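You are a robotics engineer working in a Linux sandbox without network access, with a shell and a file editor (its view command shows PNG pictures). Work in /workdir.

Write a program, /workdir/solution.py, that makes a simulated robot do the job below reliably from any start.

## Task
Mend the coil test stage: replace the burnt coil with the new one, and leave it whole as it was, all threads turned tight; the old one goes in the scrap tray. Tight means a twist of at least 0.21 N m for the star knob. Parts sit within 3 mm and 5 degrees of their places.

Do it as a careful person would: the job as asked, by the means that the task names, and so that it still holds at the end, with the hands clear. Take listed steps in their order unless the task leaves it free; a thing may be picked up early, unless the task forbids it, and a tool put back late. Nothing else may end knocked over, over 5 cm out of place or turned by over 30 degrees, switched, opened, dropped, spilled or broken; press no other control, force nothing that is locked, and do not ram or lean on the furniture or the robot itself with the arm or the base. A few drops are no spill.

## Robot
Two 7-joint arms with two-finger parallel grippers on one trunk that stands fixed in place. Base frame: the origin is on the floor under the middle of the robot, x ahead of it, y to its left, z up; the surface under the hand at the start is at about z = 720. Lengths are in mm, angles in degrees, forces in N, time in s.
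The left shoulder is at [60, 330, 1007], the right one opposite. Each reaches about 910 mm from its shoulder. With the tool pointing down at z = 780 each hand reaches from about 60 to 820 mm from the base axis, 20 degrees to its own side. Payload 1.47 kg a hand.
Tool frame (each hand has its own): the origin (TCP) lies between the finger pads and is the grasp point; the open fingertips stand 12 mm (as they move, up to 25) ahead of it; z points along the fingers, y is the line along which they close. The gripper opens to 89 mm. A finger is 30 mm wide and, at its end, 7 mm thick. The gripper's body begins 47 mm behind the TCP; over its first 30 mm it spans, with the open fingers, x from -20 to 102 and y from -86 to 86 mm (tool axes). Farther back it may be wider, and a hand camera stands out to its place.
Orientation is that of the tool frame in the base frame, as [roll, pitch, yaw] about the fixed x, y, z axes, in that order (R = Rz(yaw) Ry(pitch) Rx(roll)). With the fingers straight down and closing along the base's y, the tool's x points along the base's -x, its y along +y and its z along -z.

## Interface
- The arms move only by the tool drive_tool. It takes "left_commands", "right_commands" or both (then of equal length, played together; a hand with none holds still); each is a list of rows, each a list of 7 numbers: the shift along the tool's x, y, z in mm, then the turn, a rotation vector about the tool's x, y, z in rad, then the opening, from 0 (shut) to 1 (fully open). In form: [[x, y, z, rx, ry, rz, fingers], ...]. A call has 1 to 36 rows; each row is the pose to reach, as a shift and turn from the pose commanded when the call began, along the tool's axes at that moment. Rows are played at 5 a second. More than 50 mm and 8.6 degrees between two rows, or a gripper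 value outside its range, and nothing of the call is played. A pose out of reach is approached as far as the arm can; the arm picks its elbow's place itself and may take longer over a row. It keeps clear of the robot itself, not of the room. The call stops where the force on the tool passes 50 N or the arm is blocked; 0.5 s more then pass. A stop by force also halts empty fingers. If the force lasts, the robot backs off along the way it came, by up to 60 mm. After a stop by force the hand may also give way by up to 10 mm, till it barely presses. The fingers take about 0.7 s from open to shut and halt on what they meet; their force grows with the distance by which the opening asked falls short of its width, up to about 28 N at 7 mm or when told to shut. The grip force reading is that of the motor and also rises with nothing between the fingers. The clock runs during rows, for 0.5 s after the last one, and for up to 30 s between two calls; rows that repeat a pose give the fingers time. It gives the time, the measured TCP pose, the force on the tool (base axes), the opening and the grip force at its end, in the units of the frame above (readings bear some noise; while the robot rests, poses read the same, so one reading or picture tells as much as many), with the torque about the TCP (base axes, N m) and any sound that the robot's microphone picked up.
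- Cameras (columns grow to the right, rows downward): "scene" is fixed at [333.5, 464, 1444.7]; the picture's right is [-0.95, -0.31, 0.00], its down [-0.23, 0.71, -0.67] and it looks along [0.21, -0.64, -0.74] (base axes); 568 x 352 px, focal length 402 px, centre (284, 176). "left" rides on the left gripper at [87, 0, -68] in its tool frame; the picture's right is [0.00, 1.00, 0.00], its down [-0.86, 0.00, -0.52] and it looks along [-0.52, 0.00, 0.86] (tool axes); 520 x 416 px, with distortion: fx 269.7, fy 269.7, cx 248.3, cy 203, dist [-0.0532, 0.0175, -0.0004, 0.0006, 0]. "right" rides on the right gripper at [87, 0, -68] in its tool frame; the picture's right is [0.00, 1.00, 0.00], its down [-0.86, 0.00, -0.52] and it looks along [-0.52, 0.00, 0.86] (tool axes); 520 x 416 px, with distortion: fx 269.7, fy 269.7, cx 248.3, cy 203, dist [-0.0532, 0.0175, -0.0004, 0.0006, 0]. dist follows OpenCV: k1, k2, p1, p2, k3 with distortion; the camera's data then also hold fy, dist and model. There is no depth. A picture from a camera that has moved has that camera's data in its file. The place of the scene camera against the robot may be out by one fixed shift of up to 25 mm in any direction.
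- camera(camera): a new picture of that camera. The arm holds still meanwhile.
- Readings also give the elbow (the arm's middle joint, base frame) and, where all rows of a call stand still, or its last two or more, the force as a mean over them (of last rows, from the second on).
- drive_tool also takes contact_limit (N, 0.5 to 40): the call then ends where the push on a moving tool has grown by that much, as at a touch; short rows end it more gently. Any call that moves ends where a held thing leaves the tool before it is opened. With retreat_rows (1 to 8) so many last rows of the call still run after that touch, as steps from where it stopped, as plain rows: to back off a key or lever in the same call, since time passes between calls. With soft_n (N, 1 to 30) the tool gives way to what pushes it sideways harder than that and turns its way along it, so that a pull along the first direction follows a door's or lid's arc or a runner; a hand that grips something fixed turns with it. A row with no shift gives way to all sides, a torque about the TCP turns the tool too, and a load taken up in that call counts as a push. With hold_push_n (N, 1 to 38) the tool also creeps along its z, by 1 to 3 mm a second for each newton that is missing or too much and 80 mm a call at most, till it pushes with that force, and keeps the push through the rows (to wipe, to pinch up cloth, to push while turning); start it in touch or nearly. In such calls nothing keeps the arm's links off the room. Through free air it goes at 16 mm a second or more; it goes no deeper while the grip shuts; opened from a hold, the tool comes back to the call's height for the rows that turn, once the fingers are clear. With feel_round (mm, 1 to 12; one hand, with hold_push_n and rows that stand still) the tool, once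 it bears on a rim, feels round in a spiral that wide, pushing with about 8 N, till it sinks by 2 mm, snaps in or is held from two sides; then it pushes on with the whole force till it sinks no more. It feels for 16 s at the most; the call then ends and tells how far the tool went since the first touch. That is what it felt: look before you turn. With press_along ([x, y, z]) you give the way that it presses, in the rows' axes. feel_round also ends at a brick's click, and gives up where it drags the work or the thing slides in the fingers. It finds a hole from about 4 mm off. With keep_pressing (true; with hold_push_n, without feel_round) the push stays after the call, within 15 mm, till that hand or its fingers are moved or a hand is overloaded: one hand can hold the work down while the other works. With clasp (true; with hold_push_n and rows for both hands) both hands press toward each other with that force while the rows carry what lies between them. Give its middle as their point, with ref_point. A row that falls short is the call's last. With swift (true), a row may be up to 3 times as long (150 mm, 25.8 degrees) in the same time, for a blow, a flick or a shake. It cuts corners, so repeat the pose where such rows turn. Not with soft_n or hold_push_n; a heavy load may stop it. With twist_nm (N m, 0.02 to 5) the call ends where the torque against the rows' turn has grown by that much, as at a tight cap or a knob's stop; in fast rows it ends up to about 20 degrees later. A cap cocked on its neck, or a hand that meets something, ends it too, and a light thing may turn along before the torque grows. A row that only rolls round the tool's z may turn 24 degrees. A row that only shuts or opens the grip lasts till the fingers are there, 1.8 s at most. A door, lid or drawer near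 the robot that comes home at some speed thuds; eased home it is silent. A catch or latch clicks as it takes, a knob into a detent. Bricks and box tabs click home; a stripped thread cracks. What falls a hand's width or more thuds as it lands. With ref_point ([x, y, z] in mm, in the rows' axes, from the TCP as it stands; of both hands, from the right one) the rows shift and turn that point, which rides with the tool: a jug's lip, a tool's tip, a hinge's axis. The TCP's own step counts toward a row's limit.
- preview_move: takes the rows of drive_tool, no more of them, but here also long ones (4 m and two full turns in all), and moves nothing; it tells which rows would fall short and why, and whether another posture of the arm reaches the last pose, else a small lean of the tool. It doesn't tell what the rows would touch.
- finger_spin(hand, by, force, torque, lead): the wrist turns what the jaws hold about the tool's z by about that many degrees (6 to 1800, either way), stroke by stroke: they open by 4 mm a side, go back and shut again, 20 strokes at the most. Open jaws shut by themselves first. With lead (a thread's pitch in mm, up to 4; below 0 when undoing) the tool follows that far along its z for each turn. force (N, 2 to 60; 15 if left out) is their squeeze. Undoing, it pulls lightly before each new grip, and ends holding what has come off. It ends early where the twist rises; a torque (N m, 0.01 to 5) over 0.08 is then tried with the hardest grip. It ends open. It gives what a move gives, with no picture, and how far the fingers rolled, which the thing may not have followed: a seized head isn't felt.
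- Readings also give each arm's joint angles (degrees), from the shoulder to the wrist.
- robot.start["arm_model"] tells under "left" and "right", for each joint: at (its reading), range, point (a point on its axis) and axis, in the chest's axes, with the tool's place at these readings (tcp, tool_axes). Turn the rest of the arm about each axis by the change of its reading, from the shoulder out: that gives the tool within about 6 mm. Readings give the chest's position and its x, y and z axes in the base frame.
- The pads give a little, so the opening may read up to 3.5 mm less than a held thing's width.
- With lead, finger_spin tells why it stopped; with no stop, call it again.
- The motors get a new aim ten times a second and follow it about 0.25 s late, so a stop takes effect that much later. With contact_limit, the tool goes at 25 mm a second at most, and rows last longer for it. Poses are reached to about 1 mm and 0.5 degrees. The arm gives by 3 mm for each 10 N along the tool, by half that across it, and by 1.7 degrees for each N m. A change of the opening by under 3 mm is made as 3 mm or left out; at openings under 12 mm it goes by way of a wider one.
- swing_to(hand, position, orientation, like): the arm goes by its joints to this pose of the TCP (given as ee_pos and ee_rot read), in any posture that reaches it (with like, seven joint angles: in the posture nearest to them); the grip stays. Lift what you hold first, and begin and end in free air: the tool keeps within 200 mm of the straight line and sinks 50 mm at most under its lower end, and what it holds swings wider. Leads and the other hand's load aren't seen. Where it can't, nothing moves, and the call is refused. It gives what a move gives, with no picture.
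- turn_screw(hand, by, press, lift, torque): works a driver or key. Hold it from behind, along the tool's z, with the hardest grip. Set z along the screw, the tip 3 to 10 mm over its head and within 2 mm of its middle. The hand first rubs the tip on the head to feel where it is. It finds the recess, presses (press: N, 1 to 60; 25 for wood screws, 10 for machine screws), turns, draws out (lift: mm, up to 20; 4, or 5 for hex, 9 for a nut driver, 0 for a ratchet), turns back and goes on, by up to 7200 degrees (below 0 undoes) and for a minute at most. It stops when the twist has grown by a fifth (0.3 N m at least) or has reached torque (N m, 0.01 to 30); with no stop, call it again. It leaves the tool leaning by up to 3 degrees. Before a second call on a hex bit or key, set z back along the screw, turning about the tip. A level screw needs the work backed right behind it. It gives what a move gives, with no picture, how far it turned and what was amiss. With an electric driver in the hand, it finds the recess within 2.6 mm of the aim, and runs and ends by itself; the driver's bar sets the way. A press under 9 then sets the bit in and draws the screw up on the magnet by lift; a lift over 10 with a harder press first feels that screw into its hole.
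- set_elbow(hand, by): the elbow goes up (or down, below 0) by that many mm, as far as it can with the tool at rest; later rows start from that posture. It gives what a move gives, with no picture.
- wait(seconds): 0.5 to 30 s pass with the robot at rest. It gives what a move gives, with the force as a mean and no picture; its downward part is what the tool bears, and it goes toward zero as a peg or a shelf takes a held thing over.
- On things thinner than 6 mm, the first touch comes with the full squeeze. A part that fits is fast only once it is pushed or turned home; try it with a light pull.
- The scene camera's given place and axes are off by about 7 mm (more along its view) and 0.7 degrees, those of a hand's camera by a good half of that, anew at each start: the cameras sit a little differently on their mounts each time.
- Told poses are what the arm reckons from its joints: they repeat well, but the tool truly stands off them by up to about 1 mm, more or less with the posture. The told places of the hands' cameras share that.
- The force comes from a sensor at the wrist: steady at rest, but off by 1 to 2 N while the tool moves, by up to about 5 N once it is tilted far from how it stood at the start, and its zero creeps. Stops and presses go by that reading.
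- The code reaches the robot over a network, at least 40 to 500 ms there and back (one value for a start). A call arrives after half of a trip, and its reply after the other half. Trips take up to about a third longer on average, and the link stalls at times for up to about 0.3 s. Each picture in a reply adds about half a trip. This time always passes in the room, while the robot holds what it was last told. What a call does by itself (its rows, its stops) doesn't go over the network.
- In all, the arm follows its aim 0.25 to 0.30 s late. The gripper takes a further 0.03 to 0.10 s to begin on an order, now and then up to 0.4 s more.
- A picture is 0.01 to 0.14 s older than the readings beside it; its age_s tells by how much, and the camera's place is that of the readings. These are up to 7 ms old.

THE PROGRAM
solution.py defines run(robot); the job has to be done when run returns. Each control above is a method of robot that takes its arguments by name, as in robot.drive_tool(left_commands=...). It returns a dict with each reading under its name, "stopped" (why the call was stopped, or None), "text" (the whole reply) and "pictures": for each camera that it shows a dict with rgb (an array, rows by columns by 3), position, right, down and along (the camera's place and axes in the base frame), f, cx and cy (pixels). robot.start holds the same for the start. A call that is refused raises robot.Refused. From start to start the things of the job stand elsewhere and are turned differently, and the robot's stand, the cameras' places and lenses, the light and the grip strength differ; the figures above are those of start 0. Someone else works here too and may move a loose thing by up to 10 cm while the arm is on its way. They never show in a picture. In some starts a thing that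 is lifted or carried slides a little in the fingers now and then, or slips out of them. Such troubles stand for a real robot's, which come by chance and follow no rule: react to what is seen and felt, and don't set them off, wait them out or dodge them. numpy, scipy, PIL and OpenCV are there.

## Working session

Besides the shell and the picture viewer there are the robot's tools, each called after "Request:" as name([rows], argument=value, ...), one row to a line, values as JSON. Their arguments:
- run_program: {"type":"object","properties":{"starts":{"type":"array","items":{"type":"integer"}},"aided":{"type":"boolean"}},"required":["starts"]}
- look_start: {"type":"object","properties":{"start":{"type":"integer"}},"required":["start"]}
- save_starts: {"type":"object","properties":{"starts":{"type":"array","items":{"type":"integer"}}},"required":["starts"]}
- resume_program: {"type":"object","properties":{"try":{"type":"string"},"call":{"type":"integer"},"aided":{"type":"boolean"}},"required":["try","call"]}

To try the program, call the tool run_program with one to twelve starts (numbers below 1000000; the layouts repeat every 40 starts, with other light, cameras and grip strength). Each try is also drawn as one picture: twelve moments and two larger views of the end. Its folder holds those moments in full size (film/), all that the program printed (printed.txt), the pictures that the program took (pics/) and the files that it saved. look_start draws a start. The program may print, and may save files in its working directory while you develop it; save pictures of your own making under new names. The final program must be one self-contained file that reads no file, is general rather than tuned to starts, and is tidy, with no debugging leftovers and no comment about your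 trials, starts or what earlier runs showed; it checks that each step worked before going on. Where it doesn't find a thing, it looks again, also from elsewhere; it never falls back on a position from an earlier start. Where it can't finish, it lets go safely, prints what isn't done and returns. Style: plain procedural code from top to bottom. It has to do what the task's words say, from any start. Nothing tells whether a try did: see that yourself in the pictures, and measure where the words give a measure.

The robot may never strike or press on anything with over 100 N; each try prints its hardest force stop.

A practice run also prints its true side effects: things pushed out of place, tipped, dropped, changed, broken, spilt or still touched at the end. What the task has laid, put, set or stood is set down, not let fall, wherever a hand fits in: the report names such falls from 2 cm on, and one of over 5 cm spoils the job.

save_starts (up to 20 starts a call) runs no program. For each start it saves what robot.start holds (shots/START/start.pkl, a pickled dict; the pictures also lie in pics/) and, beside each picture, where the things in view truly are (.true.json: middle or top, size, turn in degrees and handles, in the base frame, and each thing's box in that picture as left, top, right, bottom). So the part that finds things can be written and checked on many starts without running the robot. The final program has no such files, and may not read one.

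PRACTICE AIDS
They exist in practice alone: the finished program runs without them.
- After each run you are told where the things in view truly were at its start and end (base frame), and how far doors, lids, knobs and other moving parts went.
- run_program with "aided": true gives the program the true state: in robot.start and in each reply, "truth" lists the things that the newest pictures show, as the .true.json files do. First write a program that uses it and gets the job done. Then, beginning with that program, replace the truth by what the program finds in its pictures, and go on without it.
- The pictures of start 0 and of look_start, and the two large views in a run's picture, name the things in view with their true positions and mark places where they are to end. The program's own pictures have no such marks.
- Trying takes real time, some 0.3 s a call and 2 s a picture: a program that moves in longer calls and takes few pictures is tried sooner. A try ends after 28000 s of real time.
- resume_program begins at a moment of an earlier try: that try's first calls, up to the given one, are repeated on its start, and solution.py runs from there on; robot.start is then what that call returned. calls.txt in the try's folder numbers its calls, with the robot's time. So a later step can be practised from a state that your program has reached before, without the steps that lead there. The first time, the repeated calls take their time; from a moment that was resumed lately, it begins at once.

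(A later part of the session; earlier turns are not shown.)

```bash
cd /workdir; cat src/5_job.py; cat dev/hook.py dev/build.sh
```

```text
# ---------------------------------------------------------------- picking and placing

def grasp_point(name, pose, yaw, lean):
    """Where the TCP goes to grip a thing at a pose; a leaning finger's corner keeps its height."""
    thing = things[name]
    pads = pose[:3, 3] + (thing['grip'] + 8 * np.sin(np.radians(abs(lean)))) * UP
    return pads - (fingertip(thing['width']) - thing['depth']) * tool_pose(pads, yaw, lean)[:3, 2]


def grip_yaws(name, hand, pose):
    """The yaws at which the jaws sit flat on a thing: on a knob, one lobe against two."""
    offset, period = (90, 36) if 'knob' in name else (0, 180)
    middle = middle_yaw(hand, pose[:3, 3])
    first = nearest_turn(heading(pose) + offset, middle, period)
    return [yaw for yaw in first + period * np.arange(-4, 5) if abs(yaw - middle) < 150]


def serves(hand, name, pose, yaw, lean):
    """Whether a hand can grip a thing at a pose and lift it from there."""
    position = grasp_point(name, pose, yaw, lean)
    return reaches(hand, position + (CLEAR + things[name]['height'] - pose[2, 3]) * UP, yaw, lean)


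def goal_yaw(hand, goal):
    return nearest_turn(heading(goal), -180 * SIDE[hand], 180)


def plan_strokes(name):
    """The hand, lean, middle yaw and length of the strokes that turn a knob on its stud."""
    pose = seat(name)
    hand = min(SIDE, key=lambda side: norm(pose[:3, 3] - shoulder(side)) - 5 * SIDE[side])
    middle = middle_yaw(hand, pose[:3, 3])
    for lean, span in ((0, 216), (-6, 144), (-10, 144), (-10, 108), (-14, 108), (-14, 72)):
        if all(serves(hand, name, pose, middle + part * span, lean) for part in (-0.6, 0.6)):
            return hand, lean, middle, span
    raise Mishap(f'the {name} is out of reach')


def plan_grasp(name, goal):
    """The hand, yaw and lean that serve both where a thing is and where it goes."""
    thing, others, options = things[name], scenery(name), []
    choices = [(hand, lean) for hand in SIDE for lean in range(0, -31, -3)
               if serves(hand, name, goal, goal_yaw(hand, goal), lean)]
    if 'knob' in name and norm(goal[:3, 3] - seat(name)[:3, 3]) < 10:
        choices = [plan_strokes(name)[:2]]
    for hand, lean in choices:
        for yaw in grip_yaws(name, hand, thing['pose']):
            if serves(hand, name, thing['pose'], yaw, lean):
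                pose = tool_pose(grasp_point(name, thing['pose'], yaw, lean), yaw, lean)
                tight = max(0, overlap(placed(hand_solids(thing['opening']), pose), others) + 2)
                effort = abs(yaw - middle_yaw(hand, place(name))) / 30 - lean + 4 * arms[hand]['resting']
                options.append((effort + 20 * tight, hand, yaw, lean))
    if not options:
        raise Mishap(f'the {name} is out of reach')
    return min(options)[1:]


def hover_over(name, goal):
    """Bring a hand above a thing and see that it still lies there: the hand, yaw and lean."""
    thing = things[name]
    for _ in range(5):
        if thing['lost']:
            search(name)
        hand, yaw, lean = plan_grasp(name, goal)
        before = thing['pose']
        travel(hand, grasp_point(name, before, yaw, lean) + HOVER * UP, yaw, lean)
        open_fingers(hand, 80)
        view = look(hand)
        thing['lost'] = not (refit(view, name) or spot(view, name))
        if not thing['lost'] and norm(place(name) - before[:3, 3]) < 10:
            return hand, min(grip_yaws(name, hand, thing['pose']), key=lambda one: abs(one - yaw)), lean
    raise Mishap(f"the {name} can't be made out from close by")


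def close_on(hand, name):
    """Shut the fingers and check that a thing of the right width is between them."""
    arms[hand]['opening'] = 0
    drive(hand, np.zeros((2, 6)))
    if not -4 < reading(hand, 'finger_gap') - things[name]['width'] < 3:
        open_fingers(hand, things[name]['opening'])
        raise Mishap(f'the fingers missed the {name}')


def take_hold(hand, name):
    arms[hand].update(holds=name, in_hand=inv(tool(hand)) @ things[name]['pose'])


def come_down(hand, name, yaw, lean):
    """Lower the open fingers round a thing."""
    position = grasp_point(name, things[name]['pose'], yaw, lean)
    open_fingers(hand, things[name]['opening'])
    cross_to(hand, position + 25 * UP, yaw, lean)
    cross_to(hand, position, yaw, lean)
    settle(hand, position, yaw, lean, 0.8)


def lift(hand, by):
    """Draw the held thing straight up, easing off sideways where it binds."""
    top = stance(hand)[0][2] + by
    for _ in range(4):
        if not move(hand, np.array([*stance(hand)[0][:2], top]), step=4, contact_limit=12):
            return
        ease_off(hand)
    raise Mishap(f"the {arms[hand]['holds']} is stuck")


def ease_off(hand):
    """Give way to the sideways force on the tool."""
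    command('wait', seconds=0.5)
    move(hand, stance(hand)[0] + (0.1 * reading(hand, 'contact_force') * [1, 1, 0]).clip(-1, 1))


def pick(name, goal):
    """Take a thing up with a hand that can bring it to its goal, and tell which hand that is."""
    if 'knob' in name and on_seat(name):
        return unscrew(name)
    hand, yaw, lean = hover_over(name, goal)
    if 'knob' in name and on_seat(name):
        return unscrew(name)
    come_down(hand, name, yaw, lean)
    close_on(hand, name)
    take_hold(hand, name)
    lift(hand, things[name]['entry'] + 5)
    return hand


def carrying_stance(hand, position, yaw):
    """The tool's position, yaw and lean that hold the thing level at a position."""
    held = arms[hand]['in_hand']
    lean = float(np.clip(np.degrees(np.arctan2(-held[0, 2], -held[2, 2])), -35, 20))
    return position - tool_pose(position, yaw, lean)[:3, :3] @ held[:3, 3], yaw, lean


def carry_over(hand, position, yaw):
    """Carry the held thing to above a position, and look."""
    name = arms[hand]['holds']
    travel(hand, *carrying_stance(hand, np.array([*position[:2], CLEAR + things[name]['height']]), yaw))
    return look(hand)


def touch_down(hand, position, yaw, start):
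    """Lower the held thing from some way above a position till it bears: how far above it that is."""
    name = arms[hand]['holds']
    above, yaw, lean = carrying_stance(hand, position + start * UP, yaw)
    cross_to(hand, above, yaw, lean)
    settle(hand, above, yaw, lean, 0.3)
    here = stance(hand)[0]
    touched = move(hand, here - (start + 8) * UP, step=1.5, contact_limit=4)
    if not touched:
        raise Mishap(f'nothing bears the {name}')
    return place(name)[2] - position[2]


def let_go(hand, pose):
    """Open the fingers, back off and see where the thing has come to rest."""
    name = arms[hand]['holds']
    open_fingers(hand, things[name]['opening'])
    things[name]['pose'] = shifted((*place(name)[:2], pose[2, 3]), heading(things[name]['pose']))
    move(hand, stance(hand)[0] + HOVER * UP, step=15)
    if not refit(look(hand), name):
        things[name]['lost'] = True
        raise Mishap(f"the {name} isn't where it was set down")


def set_down(hand, goal, yaw):
    """Set the held thing down on a level surface."""
    name = arms[hand]['holds']
    cross_to(hand, *carrying_stance(hand, goal[:3, 3] + 25 * UP, yaw))
    look(hand)
    if touch_down(hand, goal[:3, 3], yaw, 8) > 4:
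        raise Mishap(f'something lies under the {name}')
    let_go(hand, goal)


def put_on_table(hand):
    """Set the held thing down on a bare spot."""
    name = arms[hand]['holds']
    goal = parking_spot(name)
    try:
        set_down(hand, goal, goal_yaw(hand, goal))
    except Mishap:
        if arms[hand]['holds']:
            job['blocked'].append(goal[None, :3, 3] + 30 * UP)
        raise


def put_in_tray(hand):
    """Set the held thing down in the middle of the tray."""
    yaw = goal_yaw(hand, things['stage']['pose'])
    for _ in range(3):
        before = place('tray')
        view = carry_over(hand, before, yaw)
        things['tray']['lost'] = not (refit(view, 'tray') or spot(view, 'tray'))
        if things['tray']['lost']:
            break
        if norm(place('tray') - before) < 15:
            return set_down(hand, tray_goal(), yaw)
    raise Mishap("the tray isn't where it was")


def tray_goal():
    return shifted(place('tray') + 29 * UP, heading(things['stage']['pose']))


def put_on_stage(hand):
    """Lower the held coil or clamp into its seat, feeling to either side where it doesn't enter."""
    name = arms[hand]['holds']
    thing = things[name]
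    nudges = [(0, 0), (0, 0), (0, 0.7), (0, -0.7), (0, 1.4), (0, -1.4)]
    if name == 'clamp':
        nudges = [(0, 0), (0, 0), (1.2, 0), (-1.2, 0), (0, 1.2), (0, -1.2)]
    for nudge in nudges:
        yaw = stance(hand)[1] + nearest_turn(heading(seat(name)) - heading(thing['pose']), 0, 180)
        yaw = nearest_turn(yaw, -180 * SIDE[hand], 180)
        travel(hand, *carrying_stance(hand, seat(name)[:3, 3] + (thing['entry'] + 12) * UP, yaw))
        look(hand)
        yaw = stance(hand)[1] + nearest_turn(heading(seat(name)) - heading(thing['pose']), 0, 180)
        high = touch_down(hand, apply(seat(name), (*nudge, 0)), yaw, thing['entry'] + 3)
        for _ in range(4):
            if 2.5 < high < thing['entry'] - 3:
                ease_off(hand)
                move(hand, stance(hand)[0] - (high + 4) * UP, step=1.5, contact_limit=6)
                high = place(name)[2] - seat(name)[2, 3]
        if high <= 2.5:
            return let_go(hand, seat(name))
        lift(hand, thing['entry'] + 5 - high)
    raise Mishap(f"the {name} doesn't go into its seat")


# ---------------------------------------------------------------- the knobs

def turn(hand, angle, lean, pace, pivot=None, **limits):
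    """Turn about the vertical through a point of the tool frame; shut fingers follow the thread."""
    axis = tool_pose((0, 0, 0), 0, lean)[2, :3]
    pivot = np.array([0, 0, 16.5]) if pivot is None else pivot
    lead = PITCH / 360 if arms[hand]['opening'] == 0 else 0
    count = int(np.ceil(abs(angle) / pace))
    rows = []
    for part in angle * np.arange(1, count + 1) / count:
        spin = np.radians(part) * axis
        rows.append([*(pivot - Rotation.from_rotvec(spin).apply(pivot) + lead * part * axis), *spin])
    before = stance(hand)[1]
    stopped = drive(hand, np.round(rows, 6), **limits)
    arms[hand]['yaw'] = before + angle / 2
    arms[hand]['yaw'] = stance(hand)[1]
    if stopped and not limits:
        raise Mishap(f'the {hand} arm was {stopped}')
    return bool(stopped), abs(arms[hand]['yaw'] - before)


def grip_again(hand, name, rise, yaw, lean):
    """Open, turn back to a yaw and grip a knob that stands some way up its stud.

    It tells the wrist's torque about the vertical before the fingers shut.
    """
    open_fingers(hand, things[name]['opening'])
    turn(hand, yaw - stance(hand)[1] + 0.01, lean, 8 if lean else 22)
    things[name]['pose'] = seat(name) @ shifted(rise * UP, yaw + 90)
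    move(hand, grasp_point(name, things[name]['pose'], yaw, lean), yaw, lean)
    idle = reading(hand, 'wrist_torque')[2]
    close_on(hand, name)
    return idle


def comes_off(hand):
    """Pull lightly on the gripped knob; one that is off its thread comes up."""
    return not move(hand, stance(hand)[0] + 10 * UP, step=2, contact_limit=6)


def stroke_start(name, wanted):
    """The yaw near a wanted one at which the jaws sit flat on a knob."""
    return nearest_turn(heading(things[name]['pose']) + 90, wanted, 36)


def unscrew(name):
    """Turn a knob off its stud and lift it; tell which hand holds it."""
    hand, lean, middle, span = plan_strokes(name)
    travel(hand, grasp_point(name, seat(name), middle, lean) + 30 * UP, middle, lean)
    open_fingers(hand, 80)
    if not refit(look(hand), name):
        things[name]['lost'] = True
        raise Mishap(f"the {name} isn't on its stud")
    yaw = stroke_start(name, middle - span / 2)
    rise = things[name].get('rise', 0)
    things[name]['pose'] = seat(name) @ shifted(rise * UP)
    move(hand, grasp_point(name, seat(name), yaw, lean) + 30 * UP, yaw, lean)
    come_down(hand, name, yaw, lean)
    for _ in range(3200 // span):
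        grip_again(hand, name, rise, yaw, lean)
        turn(hand, span, lean, 8 if lean else 22)
        rise = things[name]['rise'] = min(rise + PITCH * span / 360, 7.3)
        things[name]['pose'] = seat(name) @ shifted(rise * UP, yaw + span + 90)
        take_hold(hand, name)
        if comes_off(hand):
            return hand
        arms[hand]['holds'] = None
    open_fingers(hand, things[name]['opening'])
    raise Mishap(f"the {name} doesn't come off")


def start_thread(hand, lean, yaw, span):
    """Set the held knob on its stud and give it a first turn that takes."""
    name = arms[hand]['holds']
    for nudge in ((0, 0), (0, 0), (1.5, 0), (-1.5, 0), (0, 1.5), (0, -1.5)):
        travel(hand, *carrying_stance(hand, seat(name)[:3, 3] + 22 * UP, yaw))
        look(hand)
        if abs(touch_down(hand, apply(seat(name), (*nudge, 7.3)), yaw, 5)) < 3:
            move(hand, stance(hand)[0] - 0.6 * UP)
            turn(hand, -span, stance(hand)[2], 8, arms[hand]['in_hand'][:3, 3], twist_nm=0.15)
        if not comes_off(hand):
            return
    raise Mishap(f"the {name} doesn't take on its thread")


def screw_on(hand):
    """Screw the held knob down on its stud till it is tight."""
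    name = arms[hand]['holds']
    _, lean, middle, span = plan_strokes(name)
    yaw = middle + span / 2
    start_thread(hand, lean, yaw, span)
    turned, snug, twist_held = span, False, 0
    for _ in range(3200 // span):
        rise = things[name]['rise'] = max(7.1 - PITCH * turned / 360, 0)
        idle = grip_again(hand, name, rise, yaw, lean)
        if snug:
            twist_held = tighten(hand, lean, idle)
            snug = twist_held > 0.15
            if twist_held >= TIGHT:
                break
        else:
            pace = 7 if lean or rise < 1.5 else 22
            snug, angle = turn(hand, -span, lean, pace, twist_nm=0.11)
            turned += angle
    things[name]['rise'] = 0
    take_hold(hand, name)
    let_go(hand, seat(name))
    if twist_held < 0.26:
        raise Mishap(f"the {name} doesn't get tight")
    print(f'The {name} is tight at {twist_held:.2f} N m.')


def tighten(hand, lean, idle):
    """Turn on in small steps till the twist is high enough; tell the most that the knob took."""
    most = 0
    for _ in range(18):
        turn(hand, -3, lean, 3)
        command('wait', seconds=0.5)
        most = max(most, reading(hand, 'wrist_torque')[2] - idle)
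        if most >= TIGHT:
            break
    return most


# ---------------------------------------------------------------- the job

def is_home(name):
    """Whether a thing sits in its seat, with room to spare on what the task allows."""
    pose = inv(seat(name)) @ things[name]['pose']
    askew = 0 if 'knob' in name else abs(nearest_turn(heading(pose), 0, 180))
    return not things[name]['lost'] and norm(pose[:3, 3]) < 1.8 and askew < 2.5


def in_tray(name):
    inside = apply(inv(things['tray']['pose']), place(name))
    return not things[name]['lost'] and np.abs(inside[:2]).max() < 40 and inside[2] < 35


def park(name):
    put_on_table(pick(name, parking_spot(name)))


def scrap(name):
    if things['tray']['lost']:
        search('tray')
    if things[name]['lost']:
        search(name)
    if not in_tray(name):
        put_in_tray(pick(name, tray_goal()))
    if not in_tray(name):
        raise Mishap(f"the {name} isn't in the tray")


def mount(name):
    hand = pick(name, seat(name))
    if 'knob' in name:
        screw_on(hand)
    else:
        put_on_stage(hand)
    if not is_home(name):
        raise Mishap(f"the {name} doesn't sit right")


def empty_hands():
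    """Set down whatever a hand still holds."""
    for hand, arm in arms.items():
        for _ in range(3):
            if arm['holds']:
                try:
                    put_on_table(hand)
                except Mishap as mishap:
                    print(f'While setting down: {mishap}.')


def attempt(action, *names):
    """Do a step, and after a mishap do it again; tell whether it worked."""
    for _ in range(6):
        try:
            action(*names)
            return True
        except (Mishap, job['robot'].Refused) as mishap:
            print(f'Trouble: {mishap}.')
            empty_hands()
    return False


def run(robot):
    job.clear()
    job.update(robot=robot, readings=robot.start, blocked=[])
    for hand in SIDE:
        arms[hand] = {'yaw': 0.0, 'opening': 89, 'holds': None, 'resting': False,
                      'mount': np.eye(4), 'calibrated': False}
    describe_things()
    steps = [('find the stage, the tray and the new coil', survey),
             ('take the near knob off', park, 'near knob'),
             ('take the far knob off', park, 'far knob'),
             ('take the clamp off', park, 'clamp'),
             ('put the burnt coil in the tray', scrap, 'burnt coil'),
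             ('seat the new coil', mount, 'new coil'),
             ('put the clamp back', mount, 'clamp'),
             ('screw the far knob tight', mount, 'far knob'),
             ('screw the near knob tight', mount, 'near knob')]
    while steps and attempt(*steps[0][1:]):
        steps.pop(0)
    for hand in SIDE:
        attempt(rest, hand)
    print('Not done: ' + '; '.join(step[0] for step in steps) + '.' if steps else 'The stage is mended.')


# ---- development hooks
import pickle as _pk, time as _tm, traceback as _tb
_LOG=[]; _n=[0]
def _log(*a):
    s='%6.1f '%job['readings']['time_s']+' '.join(str(x) for x in a); _LOG.append(s)
    with open('log.txt','a') as f: f.write(s+'\n')
def _r(x,n=1): return np.round(np.asarray(x,float),n).tolist()
_command=command
def command(control,**kw):
    r=_command(control,**kw)
    for k in r:
        if 'out of reach' in k or 'sound' in k or 'heard' in k: _log('!!!',k,r[k])
    if control=='camera':
        _n[0]+=1; job['truth']=r.get('truth')
        _pk.dump({'pic':r['pictures'][kw['camera']],'truth':r.get('truth'),'state':{k:v for k,v in job['readings'].items() if k not in('pictures','truth','text')},
                  'things':{n:(t['pose'],t['lost']) for n,t in things.items()},'arms':arms},open('v%03d.pkl'%_n[0],'wb'))
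    elif control!='wait':
        h=kw.get('hand') or ('left' if 'left_commands' in kw else 'right'); fr=[f.name for f in _tb.extract_stack()[-7:-1] if not f.name.startswith('_') and f.name not in('drive','command')]
        _log('/'.join(fr[-3:]),h[0],_r(reading(h,'ee_pos')),'y%.1f l%.1f'%stance(h)[1:],'g%.1f'%reading(h,'finger_gap'),'F',_r(reading(h,'contact_force')),'Tz',reading(h,'wrist_torque')[2],'J',[int(j) for j in reading(h,'joint angles')],(r['stopped'] or '')[:75])
    return r
_look=look
def look(hand):
    try: return _look(hand)
    finally:
        _log('LOOK v%03d'%_n[0],hand,'stage',None if things['stage']['pose'] is None else (_r(place('stage')[:2]),_r(heading(things['stage']['pose']),2)))
_fit=fit; _sc=[]
def fit(*a,**k):
    r=_fit(*a,**k); _sc.append(r[1]); return r
def _wrap(f):
    def _g(view,name,*a,**k):
        _sc.clear(); ok=f(view,name,*a,**k); P=things[name]['pose']
        tn={'near knob':'star knob','far knob':'star knob','clamp':'coil clamp','tray':'scrap tray'}.get(name,name)
        T=[t for t in job.get('truth') or [] if t['name']==tn]
        t=min(T,key=lambda t:norm(np.array(t['centre'])-P[:3,3])) if T and P is not None else None
        _log('  SEE',f.__name__,name,ok,'%.2f'%max(_sc,default=0),None if P is None else (_r(P[:3,3]),_r(heading(P)),'tilt',_r(np.degrees(np.arccos(min(1,P[2,2]))))),'' if t is None else ('TRUE',t['centre'],t['yaw'],t['tilt']))
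        return ok
    return _g
refit=_wrap(refit); spot=_wrap(spot)
_print=print
def print(*a): _log('PRINT',*a); _print('t=%.0f'%job['readings']['time_s'],*a)
#!/bin/sh
cd /workdir; cat src/[1-9]_*.py > dev/clean.py
if [ "$1" = clean ]; then cp dev/clean.py solution.py; else cat dev/clean.py dev/hook.py > solution.py; fi
python3 -m pyflakes dev/clean.py 2>/dev/null; python3 -c "import ast;ast.parse(open('/workdir/solution.py').read())"; wc -l dev/clean.py
```

Request:
run_program(starts=[80,81,82], aided=true)

```text
start 80: the program ran to its end; ended at 347 s after 224 calls; force stops 0; side effects: none; picture: runs/012_start80/film.png
truly, at the start (base frame, mm): new coil middle [478.0, -278.0, 745.0], turned -180.0 degrees; coil clamp middle [615.0, -100.0, 799.0], turned -90.0 degrees; star knob middle [562.0, -100.0, 803.0], turned -90.0 degrees; star knob middle [668.0, -100.0, 803.0], turned -90.0 degrees; burnt coil middle [615.0, -100.0, 761.0], turned -90.0 degrees; scrap top [473.0, 105.0, 724.0], turned -60.0 degrees; scrap tray middle [473.0, 105.0, 735.0], turned -60.0 degrees; terminal block middle [545.0, -515.0, 741.0], turned -90.0 degrees; blue relay middle [615.0, -515.0, 744.0], turned -90.0 degrees; blue relay middle [545.0, -575.0, 744.0], turned 0.0 degrees; left parts holder middle [580.0, -545.0, 728.0], turned -90.0 degrees; yellow fuse middle [615.0, -575.0, 741.0], turned 0.0 degrees
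truly, at the end (base frame, mm): new coil middle [478.0, -278.0, 745.0], turned -180.0 degrees; coil clamp middle [615.0, -100.0, 799.0], turned -90.0 degrees; star knob middle [445.0, -100.0, 729.0], turned 128.0 degrees; star knob middle [385.0, -102.0, 729.0], turned 124.0 degrees; burnt coil middle [615.0, -100.0, 761.0], turned -90.0 degrees; scrap top [473.0, 105.0, 724.0], turned -60.0 degrees; red magnet middle [465.0, 450.0, 730.0], turned -90.0 degrees; blue magnet middle [480.0, 505.0, 730.0], turned -90.0 degrees; terminal block middle [545.0, -515.0, 741.0], turned -90.0 degrees; thumb nut middle [595.0, 455.0, 727.0], turned -90.0 degrees; blue relay middle [545.0, -575.0, 744.0], turned 0.0 degrees; blue relay middle [615.0, -515.0, 744.0], turned -90.0 degrees; ball bearing middle [555.0, 555.0, 725.0], turned -90.0 degrees; left parts holder middle [580.0, -545.0, 728.0], turned -90.0 degrees; thumb nut middle [625.0, 515.0, 727.0], turned -90.0 degrees; yellow fuse middle [615.0, -575.0, 741.0], turned 0.0 degrees
t=341 Trouble: there is no room on the table for the clamp.
t=341 Trouble: there is no room on the table for the clamp.
t=341 Trouble: there is no room on the table for the clamp.
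t=341 Trouble: there is no room on the table for the clamp.
t=341 Trouble: there is no room on the table for the clamp.
t=341 Trouble: there is no room on the table for the clamp.
t=347 Not done: take the clamp off; put the burnt coil in the tray; seat the new coil; put the clamp back; screw the far knob tight; screw the near knob tight.

start 81: the program ran to its end; ended at 896 s after 581 calls; force stops 0; side effects: none; picture: runs/012_start81/film.png
truly, at the start (base frame, mm): new coil middle [435.0, -184.0, 745.0], turned -101.0 degrees; coil clamp middle [615.0, 0.0, 799.0], turned -90.0 degrees; star knob middle [562.0, 0.0, 803.0], turned -90.0 degrees; star knob middle [668.0, 0.0, 803.0], turned -90.0 degrees; burnt coil middle [615.0, 0.0, 761.0], turned -90.0 degrees; scrap top [625.0, 247.0, 724.0], turned -75.0 degrees; terminal block middle [545.0, -415.0, 741.0], turned -90.0 degrees; scrap tray middle [625.0, 247.0, 735.0], turned -75.0 degrees; blue relay middle [615.0, -415.0, 744.0], turned -90.0 degrees; blue relay middle [545.0, -475.0, 744.0], turned 0.0 degrees; left parts holder middle [580.0, -445.0, 728.0], turned -90.0 degrees; yellow fuse middle [615.0, -475.0, 741.0], turned 0.0 degrees
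truly, at the end (base frame, mm): new coil middle [616.0, 0.0, 761.0], turned -90.0 degrees; coil clamp middle [615.0, 0.0, 799.0], turned -90.0 degrees; star knob middle [562.0, 0.0, 803.0], turned -15.0 degrees; burnt coil middle [626.0, 246.0, 749.0], turned -90.0 degrees; scrap top [625.0, 247.0, 724.0], turned -75.0 degrees; terminal block middle [545.0, -415.0, 741.0], turned -90.0 degrees; blue relay middle [545.0, -475.0, 744.0], turned 0.0 degrees; blue relay middle [615.0, -415.0, 744.0], turned -90.0 degrees; left parts holder middle [580.0, -445.0, 728.0], turned -90.0 degrees; yellow fuse middle [615.0, -475.0, 741.0], turned 0.0 degrees; scrap tray middle [625.0, 247.0, 735.0], turned -75.0 degrees
t=710 The far knob is tight at 0.41 N m.
t=891 The near knob is tight at 0.44 N m.
t=896 The stage is mended.

start 82: the program ran to its end; ended at 934 s after 599 calls; force stops 0; side effects: none; picture: runs/012_start82/film.png
truly, at the start (base frame, mm): new coil middle [533.0, 6.0, 745.0], turned -169.0 degrees; coil clamp middle [665.0, 100.0, 799.0], turned -90.0 degrees; star knob middle [612.0, 100.0, 803.0], turned -90.0 degrees; star knob middle [718.0, 100.0, 803.0], turned -90.0 degrees; burnt coil middle [665.0, 100.0, 761.0], turned -90.0 degrees; scrap top [684.0, 359.0, 724.0], turned -80.0 degrees; scrap tray middle [684.0, 359.0, 735.0], turned -80.0 degrees; terminal block middle [595.0, -315.0, 741.0], turned -90.0 degrees
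truly, at the end (base frame, mm): new coil middle [665.0, 100.0, 761.0], turned -90.0 degrees; coil clamp middle [665.0, 100.0, 799.0], turned -90.0 degrees; star knob middle [612.0, 100.0, 803.0], turned 70.0 degrees; star knob middle [718.0, 100.0, 803.0], turned 40.0 degrees; burnt coil middle [684.0, 361.0, 749.0], turned -90.0 degrees; scrap top [684.0, 359.0, 724.0], turned -80.0 degrees; left parts holder middle [630.0, -345.0, 728.0], turned -90.0 degrees; blue relay middle [665.0, -315.0, 744.0], turned -90.0 degrees; red magnet middle [515.0, 650.0, 730.0], turned -90.0 degrees; scrap tray middle [684.0, 359.0, 735.0], turned -80.0 degrees; blue magnet middle [530.0, 705.0, 730.0], turned -90.0 degrees; thumb nut middle [645.0, 655.0, 727.0], turned -90.0 degrees
t=729 The far knob is tight at 0.38 N m.
t=929 The near knob is tight at 0.34 N m.
t=934 The stage is mended.
```

View /workdir/runs/012_start81/film.png

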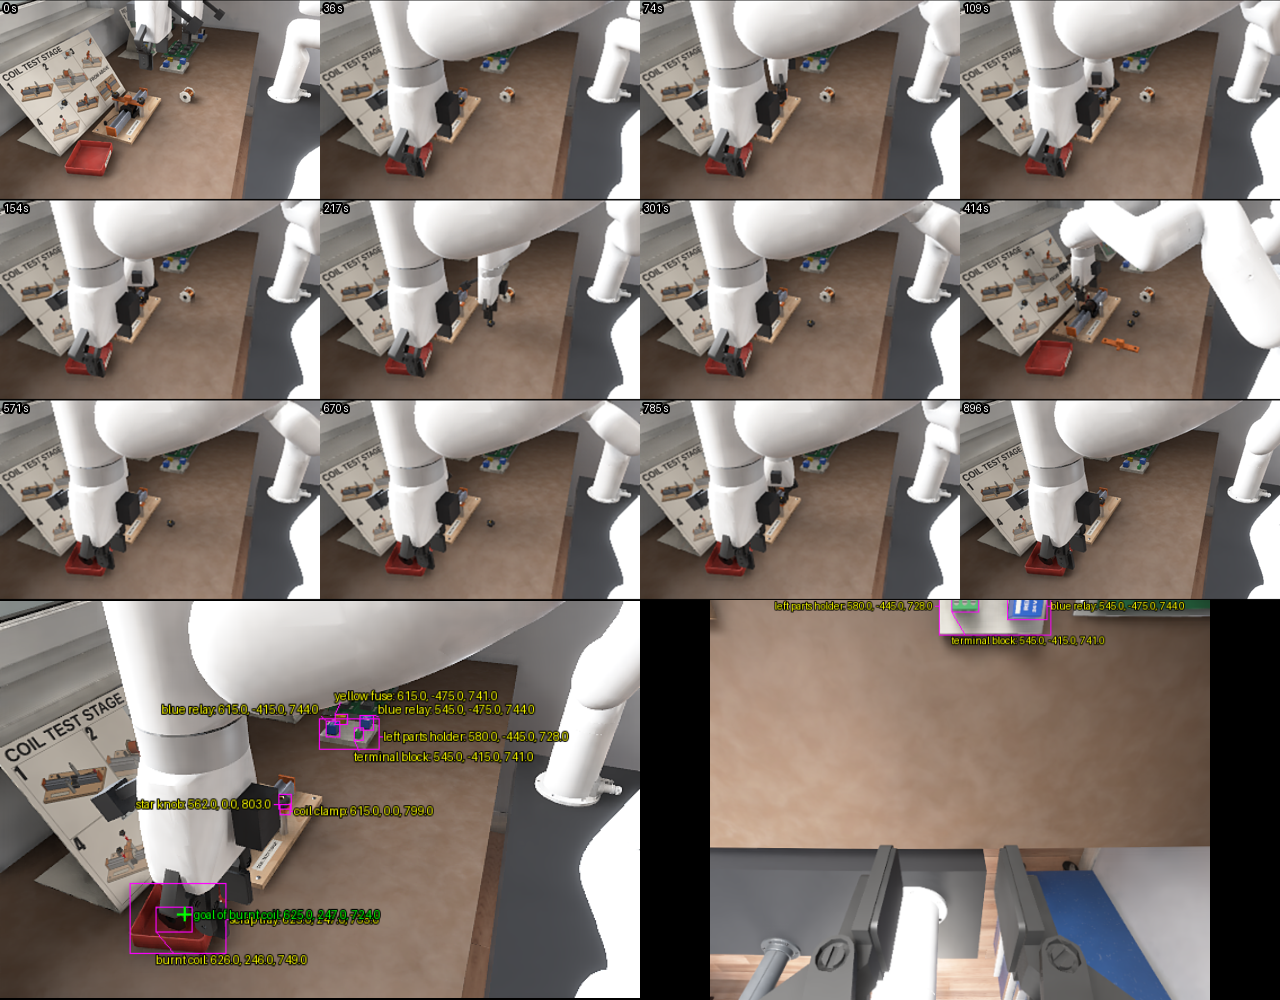

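```bash
cd /workdir; ls runs/012_start81 | head -20; cat runs/012_start81/printed.txt; wc -l runs/012_start81/log.txt; grep -v "turn\|grip_again" runs/012_start81/log.txt | cut -c1-170 | head -90
```

```text
calls.txt
film
film.png
log.txt
pics
printed.txt
solution.py
v001.pkl
v002.pkl
v003.pkl
v004.pkl
v005.pkl
v006.pkl
v007.pkl
v008.pkl
v009.pkl
v010.pkl
v011.pkl
v012.pkl
v013.pkl
t=710 The far knob is tight at 0.41 N m.
t=891 The near knob is tight at 0.44 N m.
t=896 The stage is mended.
508 runs/012_start81/log.txt
   1.1 attempt/survey/swing l [469.7, 220.4, 1009.7] y11.9 l-0.2 g88.8 F [0.0, -0.1, -0.2] Tz -0.01 J [34, -10, -18, 120, -3, 69, -150] 
   3.1 attempt/survey/swing r [470.3, -220.0, 1009.9] y-11.9 l0.1 g88.8 F [0.0, 0.4, -0.2] Tz 0.0 J [23, -10, -7, 120, -1, 69, -151] 
   4.2 LOOK v001 right stage None
   5.6 LOOK v002 left stage None
   5.6   SEE spot stage True 0.85 ([622.5, 1.9, 720.0], 0.8, 'tilt', 0.0) 
   5.6   SEE spot tray False 0.00 None 
   5.6   SEE spot tray True 0.87 ([631.9, 247.2, 720.0], 15.2, 'tilt', 0.0) ('TRUE', [625.0, 247.0, 735.0], -75.0, 0)
   5.6   SEE spot new coil True 0.92 ([439.9, -184.2, 745.0], -9.9, 'tilt', 0.0) ('TRUE', [435.0, -184.0, 745.0], -101.0, 0)
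  12.8 rest/cross_to/move l [419.5, 399.7, 998.9] y180.3 l-0.1 g88.8 F [-0.3, -0.3, 0.3] Tz 0.01 J [1, -21, -10, 132, -3, 68, -7] 
  13.7 rest/cross_to/move l [419.5, 400.2, 1000.4] y179.7 l0.0 g88.8 F [-0.1, 0.0, 0.0] Tz 0.0 J [1, -21, -10, 132, -4, 69, -7] 
  16.1 travel/cross_to/move r [621.4, 1.6, 878.9] y-64.6 l-11.9 g88.8 F [-0.3, -0.1, -0.5] Tz 0.0 J [28, 41, -2, 73, 15, 66, -95] 
  17.0 travel/cross_to/move r [623.3, 2.1, 880.3] y-64.6 l-11.9 g88.8 F [0.1, 0.2, 0.0] Tz 0.01 J [28, 40, -2, 73, 15, 66, -95] 
  18.1 LOOK v003 right stage ([622.5, 1.9], 0.85)
  22.2 travel/cross_to/move r [622.0, 2.6, 899.6] y-179.6 l-12.1 g88.8 F [-0.5, 0.1, 0.0] Tz 0.0 J [57, 35, -33, 87, 16, 51, 22] 
  23.1 travel/cross_to/move r [622.5, 0.9, 900.4] y-180.1 l-12.2 g88.8 F [-0.1, 0.1, -0.3] Tz 0.02 J [58, 35, -33, 87, 15, 51, 23] 
  24.2 LOOK v004 right stage ([622.5, 1.9], 0.85)
  26.3 travel/cross_to/move r [622.8, 3.3, 866.4] y-180.0 l0.3 g88.8 F [-0.3, 0.1, -0.4] Tz -0.01 J [48, 45, -27, 72, 21, 67, 19] 
  27.4 LOOK v005 right stage ([622.5, 1.9], 0.85)
  29.9 travel/cross_to/move r [621.9, 1.6, 880.7] y-234.4 l-12.1 g88.8 F [0.2, -0.1, -0.5] Tz 0.0 J [62, 48, -43, 74, 21, 66, 76] 
  31.5 travel/cross_to/move r [623.0, 0.9, 878.8] y-234.2 l-12.0 g88.8 F [-0.4, 0.0, -0.3] Tz 0.0 J [61, 49, -43, 73, 21, 67, 76] 
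  32.7 LOOK v006 right stage ([622.5, 1.9], 0.85)
  36.1 rest/cross_to/move r [418.6, -399.4, 999.8] y-179.7 l-0.0 g88.8 F [-0.4, 0.2, -0.3] Tz 0.01 J [55, -40, -52, 130, -31, 78, 17] 
  37.0 rest/cross_to/move r [420.6, -400.0, 999.7] y-180.3 l0.1 g88.8 F [-0.5, -0.1, -0.2] Tz 0.0 J [56, -39, -53, 130, -31, 78, 17] 
  39.3 travel/rest/swing r [420.1, -400.0, 999.8] y-180.0 l0.2 g88.8 F [-0.3, -0.1, -0.3] Tz 0.0 J [-10, -20, 0, 132, 0, 68, -10] 
  43.4 travel/cross_to/move l [615.6, -0.9, 878.1] y64.3 l-11.9 g88.8 F [0.0, -0.4, 0.3] Tz -0.01 J [20, 40, 9, 76, 6, 64, -90] 
  44.2 travel/cross_to/move l [615.5, -0.4, 880.5] y64.1 l-12.1 g88.8 F [-0.6, -0.3, -0.1] Tz 0.01 J [20, 39, 9, 76, 6, 64, -91] 
  45.4 LOOK v007 left stage ([615.3, -1.3], 0.26)
  49.6 travel/cross_to/move l [615.6, -1.4, 899.5] y180.0 l-12.2 g88.8 F [-0.2, -0.3, -0.2] Tz 0.01 J [48, 31, -19, 90, 5, 49, 29] 
  50.5 travel/cross_to/move l [614.8, -1.8, 900.6] y179.9 l-12.1 g88.8 F [-0.1, -0.7, 0.2] Tz 0.01 J [48, 31, -19, 89, 4, 50, 29] 
  51.6 LOOK v008 left stage ([615.3, -1.3], 0.26)
  52.9 travel/cross_to/move l [615.3, -1.3, 866.1] y179.9 l0.1 g88.8 F [-0.4, -0.3, 0.5] Tz 0.0 J [41, 41, -15, 75, 11, 64, 24] 
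  54.1 LOOK v009 left stage ([615.3, -1.3], 0.26)
  56.5 travel/cross_to/move l [615.6, -1.0, 879.3] y234.3 l-11.8 g88.8 F [0.2, 0.1, 0.2] Tz 0.0 J [56, 43, -31, 76, 10, 64, 81] 
  57.4 travel/cross_to/move l [616.0, -0.9, 880.6] y234.1 l-12.0 g88.8 F [0.0, 0.1, 0.2] Tz -0.01 J [56, 43, -31, 75, 10, 64, 81] 
  58.5 LOOK v010 left stage ([615.3, -1.3], 0.26)
  61.2 travel/cross_to/move l [429.2, -0.4, 958.9] y180.1 l-0.3 g88.8 F [0.1, -0.2, -0.2] Tz 0.0 J [63, 5, -22, 112, 2, 62, 40] 
  62.1 travel/cross_to/move l [431.6, 0.1, 960.1] y179.8 l0.2 g88.8 F [-0.1, -0.2, 0.0] Tz -0.01 J [63, 6, -22, 111, 2, 63, 39] 
  63.2 LOOK v011 left stage ([615.5, 0.4], 0.07)
  66.6 rest/cross_to/move l [417.8, 400.2, 1001.9] y180.1 l-0.2 g88.8 F [0.1, -0.1, 0.0] Tz 0.0 J [43, -32, -45, 131, -23, 74, 10] 
  67.5 rest/cross_to/move l [420.6, 400.1, 1000.3] y180.1 l0.3 g88.8 F [-0.1, -0.3, -0.3] Tz -0.01 J [44, -31, -45, 131, -23, 73, 9] 
  69.4 travel/rest/swing l [420.3, 400.0, 1000.1] y180.0 l-0.0 g88.8 F [-0.1, -0.5, 0.4] Tz -0.01 J [-10, -21, 0, 132, 0, 68, -10] 
  72.4 travel/cross_to/move r [563.4, 0.7, 867.3] y-146.7 l0.1 g88.8 F [-0.2, 0.2, 0.2] Tz 0.0 J [17, 32, 19, 91, -12, 58, 7] 
  73.7 travel/cross_to/move r [561.8, 0.2, 853.9] y-146.7 l-0.1 g88.8 F [-0.4, 0.5, -0.1] Tz 0.01 J [17, 32, 19, 92, -12, 56, 7] 
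  75.0 pick/unscrew/open_fingers r [562.3, 0.4, 854.3] y-146.8 l-0.2 g80.0 F [-0.3, 0.4, -0.2] Tz 0.0 J [17, 33, 19, 92, -12, 56, 7] 
  76.1 LOOK v012 right stage ([615.2, -0.7], 0.3)
  76.1   SEE refit near knob True 0.99 ([562.3, -1.1, 803.0], -17.9, 'tilt', 0.0) ('TRUE', [562.0, 0.0, 803.0], -90.0, 0)
  80.2 pick/unscrew/move r [562.3, -1.0, 854.4] y-251.7 l-0.1 g80.0 F [-0.4, 0.1, 0.0] Tz 0.0 J [33, 31, 0, 92, 0, 55, 105] 
  81.6 unscrew/come_down/open_fingers r [562.3, -0.6, 854.5] y-251.8 l-0.1 g44.0 F [-0.6, 0.2, 0.0] Tz 0.0 J [33, 31, 0, 92, 0, 55, 105] 
  82.7 come_down/cross_to/move r [562.0, -2.0, 848.8] y-251.8 l-0.1 g44.0 F [-0.7, 0.4, -0.2] Tz -0.01 J [33, 31, 0, 93, 0, 55, 105] 
  84.3 come_down/cross_to/move r [562.1, -1.0, 823.7] y-251.8 l-0.2 g44.0 F [-0.4, 0.3, -0.4] Tz 0.02 J [33, 33, 0, 94, 0, 51, 105] 
  93.5 unscrew/comes_off/move r [562.4, -0.7, 824.7] y-35.8 l-0.2 g30.8 F [-0.9, 0.2, -0.2] Tz 0.02 J [1, 41, 40, 92, -30, 57, -92] stopped in row 3 (right hand): the for
 104.5 unscrew/comes_off/move r [561.9, -0.5, 825.1] y-35.6 l0.2 g30.8 F [-3.2, -0.2, -0.1] Tz 0.02 J [2, 40, 39, 92, -29, 57, -93] stopped in row 4 (right hand): the for
 115.3 unscrew/comes_off/move r [561.7, -0.2, 826.4] y-35.8 l0.1 g30.8 F [-0.4, 3.0, -0.4] Tz 0.0 J [2, 40, 38, 93, -29, 56, -93] stopped in row 3 (right hand): the force
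 125.5 unscrew/comes_off/move r [561.6, -0.2, 826.9] y-35.4 l-0.1 g30.8 F [-0.9, 2.1, -0.1] Tz 0.03 J [2, 40, 38, 93, -28, 56, -94] stopped in row 3 (right hand): the for
 135.9 unscrew/comes_off/move r [561.9, -0.4, 827.8] y-35.6 l-0.0 g30.8 F [-0.6, 0.6, -0.1] Tz 0.03 J [3, 40, 37, 92, -27, 56, -94] stopped in row 4 (right hand): the for
 147.0 unscrew/comes_off/move r [561.7, -0.3, 828.5] y-35.6 l-0.3 g30.8 F [-2.7, 1.8, -0.4] Tz 0.0 J [3, 40, 37, 92, -27, 57, -94] stopped in row 4 (right hand): the forc
 158.1 unscrew/comes_off/move r [562.4, -0.9, 829.0] y-35.9 l-0.1 g30.8 F [0.1, -0.1, -0.6] Tz 0.0 J [3, 39, 37, 92, -27, 56, -94] stopped in row 3 (right hand): the forc
 168.1 unscrew/comes_off/move r [561.5, 0.0, 830.4] y-35.8 l0.1 g30.8 F [-1.1, 2.8, -0.2] Tz -0.01 J [4, 39, 36, 93, -27, 56, -94] stopped in row 3 (right hand): the forc
 178.6 unscrew/comes_off/move r [561.7, -0.2, 831.2] y-35.7 l-0.1 g30.8 F [-1.0, 1.1, -0.3] Tz 0.03 J [4, 39, 36, 92, -26, 57, -94] stopped in row 4 (right hand): the for
 189.3 unscrew/comes_off/move r [562.6, -1.5, 841.5] y-36.0 l0.1 g30.8 F [-0.5, -0.2, -0.6] Tz -0.01 J [4, 38, 36, 91, -26, 58, -94] 
 190.3 set_down/cross_to/move r [562.4, -1.9, 854.9] y-36.0 l-0.1 g30.8 F [-0.4, 0.0, -0.8] Tz -0.01 J [3, 37, 37, 92, -25, 59, -95] 
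 194.9 set_down/cross_to/move r [445.8, -1.8, 856.3] y-179.5 l-0.2 g30.8 F [-0.2, -0.2, -0.4] Tz -0.01 J [23, 15, 18, 117, -6, 47, 44] 
 199.0 set_down/cross_to/move r [445.5, -1.4, 774.4] y-179.8 l-0.2 g30.8 F [-0.3, 0.1, -0.6] Tz 0.0 J [25, 24, 15, 120, -11, 36, 48] 
 200.1   SEE refit near knob True 0.86 ([445.0, -1.7, 754.3], -19.5, 'tilt', 1.8) ('TRUE', [445.0, 0.0, 754.0], 126.0, 0)
 200.1 LOOK v013 right stage ([615.2, -0.7], 0.3)
 201.9 touch_down/cross_to/move r [446.7, -1.1, 757.8] y-179.8 l1.3 g30.8 F [-0.2, -0.2, -0.4] Tz 0.0 J [24, 27, 15, 118, -10, 35, 47] 
 203.9 touch_down/settle/move r [446.3, -1.1, 756.7] y-179.8 l1.3 g30.8 F [-0.5, 0.0, -0.4] Tz -0.01 J [24, 27, 15, 118, -11, 35, 47] 
 205.9 touch_down/settle/move r [445.8, -2.4, 757.8] y-179.8 l1.3 g30.8 F [-0.5, 0.0, -0.1] Tz 0.0 J [24, 27, 15, 119, -10, 35, 47] 
 207.9 touch_down/settle/move r [446.2, -1.1, 756.9] y-179.3 l0.7 g30.8 F [-0.4, 0.2, -0.3] Tz 0.0 J [25, 27, 15, 119, -11, 35, 47] 
 209.9 touch_down/settle/move r [446.3, -1.2, 757.8] y-179.8 l1.3 g30.8 F [-0.5, -0.1, -0.5] Tz -0.01 J [24, 27, 15, 118, -10, 35, 47] 
 213.2 set_down/touch_down/move r [446.3, -0.8, 749.6] y-179.8 l1.3 g30.8 F [-0.2, 0.0, 0.1] Tz 0.01 J [25, 28, 15, 118, -11, 34, 47] stopped in row 8 (right hand): the f
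 214.5 set_down/let_go/open_fingers r [446.2, -0.8, 749.5] y-179.8 l1.3 g43.6 F [-0.2, 0.1, -0.1] Tz 0.0 J [25, 28, 15, 118, -11, 34, 47] 
 215.9 set_down/let_go/move r [446.7, -1.5, 794.2] y-179.8 l1.3 g43.6 F [-0.5, 0.4, -0.5] Tz -0.01 J [23, 23, 16, 118, -8, 40, 46] 
 217.1 LOOK v014 right stage ([615.2, -0.7], 0.3)
 217.1   SEE refit near knob True 0.98 ([445.5, -1.5, 729.0], -17.0, 'tilt', 0.0) ('TRUE', [445.0, 0.0, 729.0], 126.0, 0)
 218.5 travel/cross_to/move r [446.2, -1.6, 865.8] y-179.9 l1.3 g43.6 F [-0.6, -0.2, -0.9] Tz -0.01 J [22, 15, 18, 115, -5, 50, 43] 
 221.1 travel/cross_to/move r [668.5, -0.6, 867.1] y-151.5 l-0.3 g43.6 F [-0.8, 0.4, -0.5] Tz 0.0 J [20, 53, 16, 54, -13, 72, 5] 
 222.5 travel/cross_to/move r [668.3, -0.3, 853.9] y-151.5 l0.3 g43.6 F [-0.3, 0.2, -0.5] Tz 0.0 J [20, 54, 15, 54, -13, 72, 5] 
 224.8 pick/unscrew/open_fingers r [668.2, -0.6, 853.3] y-151.5 l0.2 g79.6 F [-0.4, 0.2, -0.4] Tz 0.0 J [20, 54, 15, 54, -13, 72, 5] 
 225.9 LOOK v015 right stage ([615.0, -1.6], 0.3)
 225.9   SEE refit far knob True 1.00 ([667.9, -1.2, 803.0], 53.8, 'tilt', 0.0) ('TRUE', [668.0, 0.0, 803.0], -90.0, 0)
 229.7 pick/unscrew/move r [668.2, -0.9, 854.1] y-252.4 l-0.1 g79.6 F [-0.6, 0.4, -0.4] Tz 0.0 J [29, 53, -1, 55, 1, 71, 100] 
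 231.1 unscrew/come_down/open_fingers r [668.2, -1.0, 854.2] y-252.3 l-0.1 g43.6 F [-0.4, 0.2, -0.4] Tz 0.0 J [29, 53, -1, 55, 1, 71, 100] 
 232.0 come_down/cross_to/move r [667.6, -0.9, 850.5] y-252.3 l-0.1 g43.6 F [-0.5, 0.4, -0.1] Tz 0.0 J [29, 53, -1, 56, 1, 70, 100] 
 233.8 come_down/cross_to/move r [668.5, -1.4, 823.1] y-252.2 l0.2 g43.6 F [-0.8, 0.1, -0.2] Tz 0.0 J [29, 54, -1, 58, 1, 66, 99] 
 243.2 unscrew/comes_off/move r [667.7, -0.2, 824.9] y-35.8 l-0.1 g30.8 F [-0.9, 1.9, -0.3] Tz 0.02 J [11, 59, 34, 56, -30, 71, -103] stopped in row 3 (right hand): the f
 253.4 unscrew/comes_off/move r [668.2, -0.2, 825.6] y-35.8 l-0.0 g30.8 F [4.2, 3.2, -0.9] Tz 0.03 J [11, 59, 33, 56, -29, 71, -103] stopped in row 4 (right hand): the fo
 264.1 unscrew/comes_off/move r [667.3, 0.1, 825.7] y-36.1 l0.1 g30.8 F [-0.6, 2.0, -0.2] Tz 0.0 J [11, 58, 32, 57, -29, 70, -103] stopped in row 4 (right hand): the forc
 274.5 unscrew/comes_off/move r [668.2, -0.3, 827.6] y-35.9 l-0.2 g30.8 F [0.3, 0.3, -0.2] Tz -0.01 J [12, 59, 32, 56, -28, 71, -104] stopped in row 3 (right hand): the f
 284.7 unscrew/comes_off/move r [667.5, 0.0, 827.7] y-35.7 l-0.1 g30.8 F [0.0, 2.5, -0.4] Tz 0.02 J [12, 58, 32, 56, -28, 71, -104] stopped in row 4 (right hand): the for
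```

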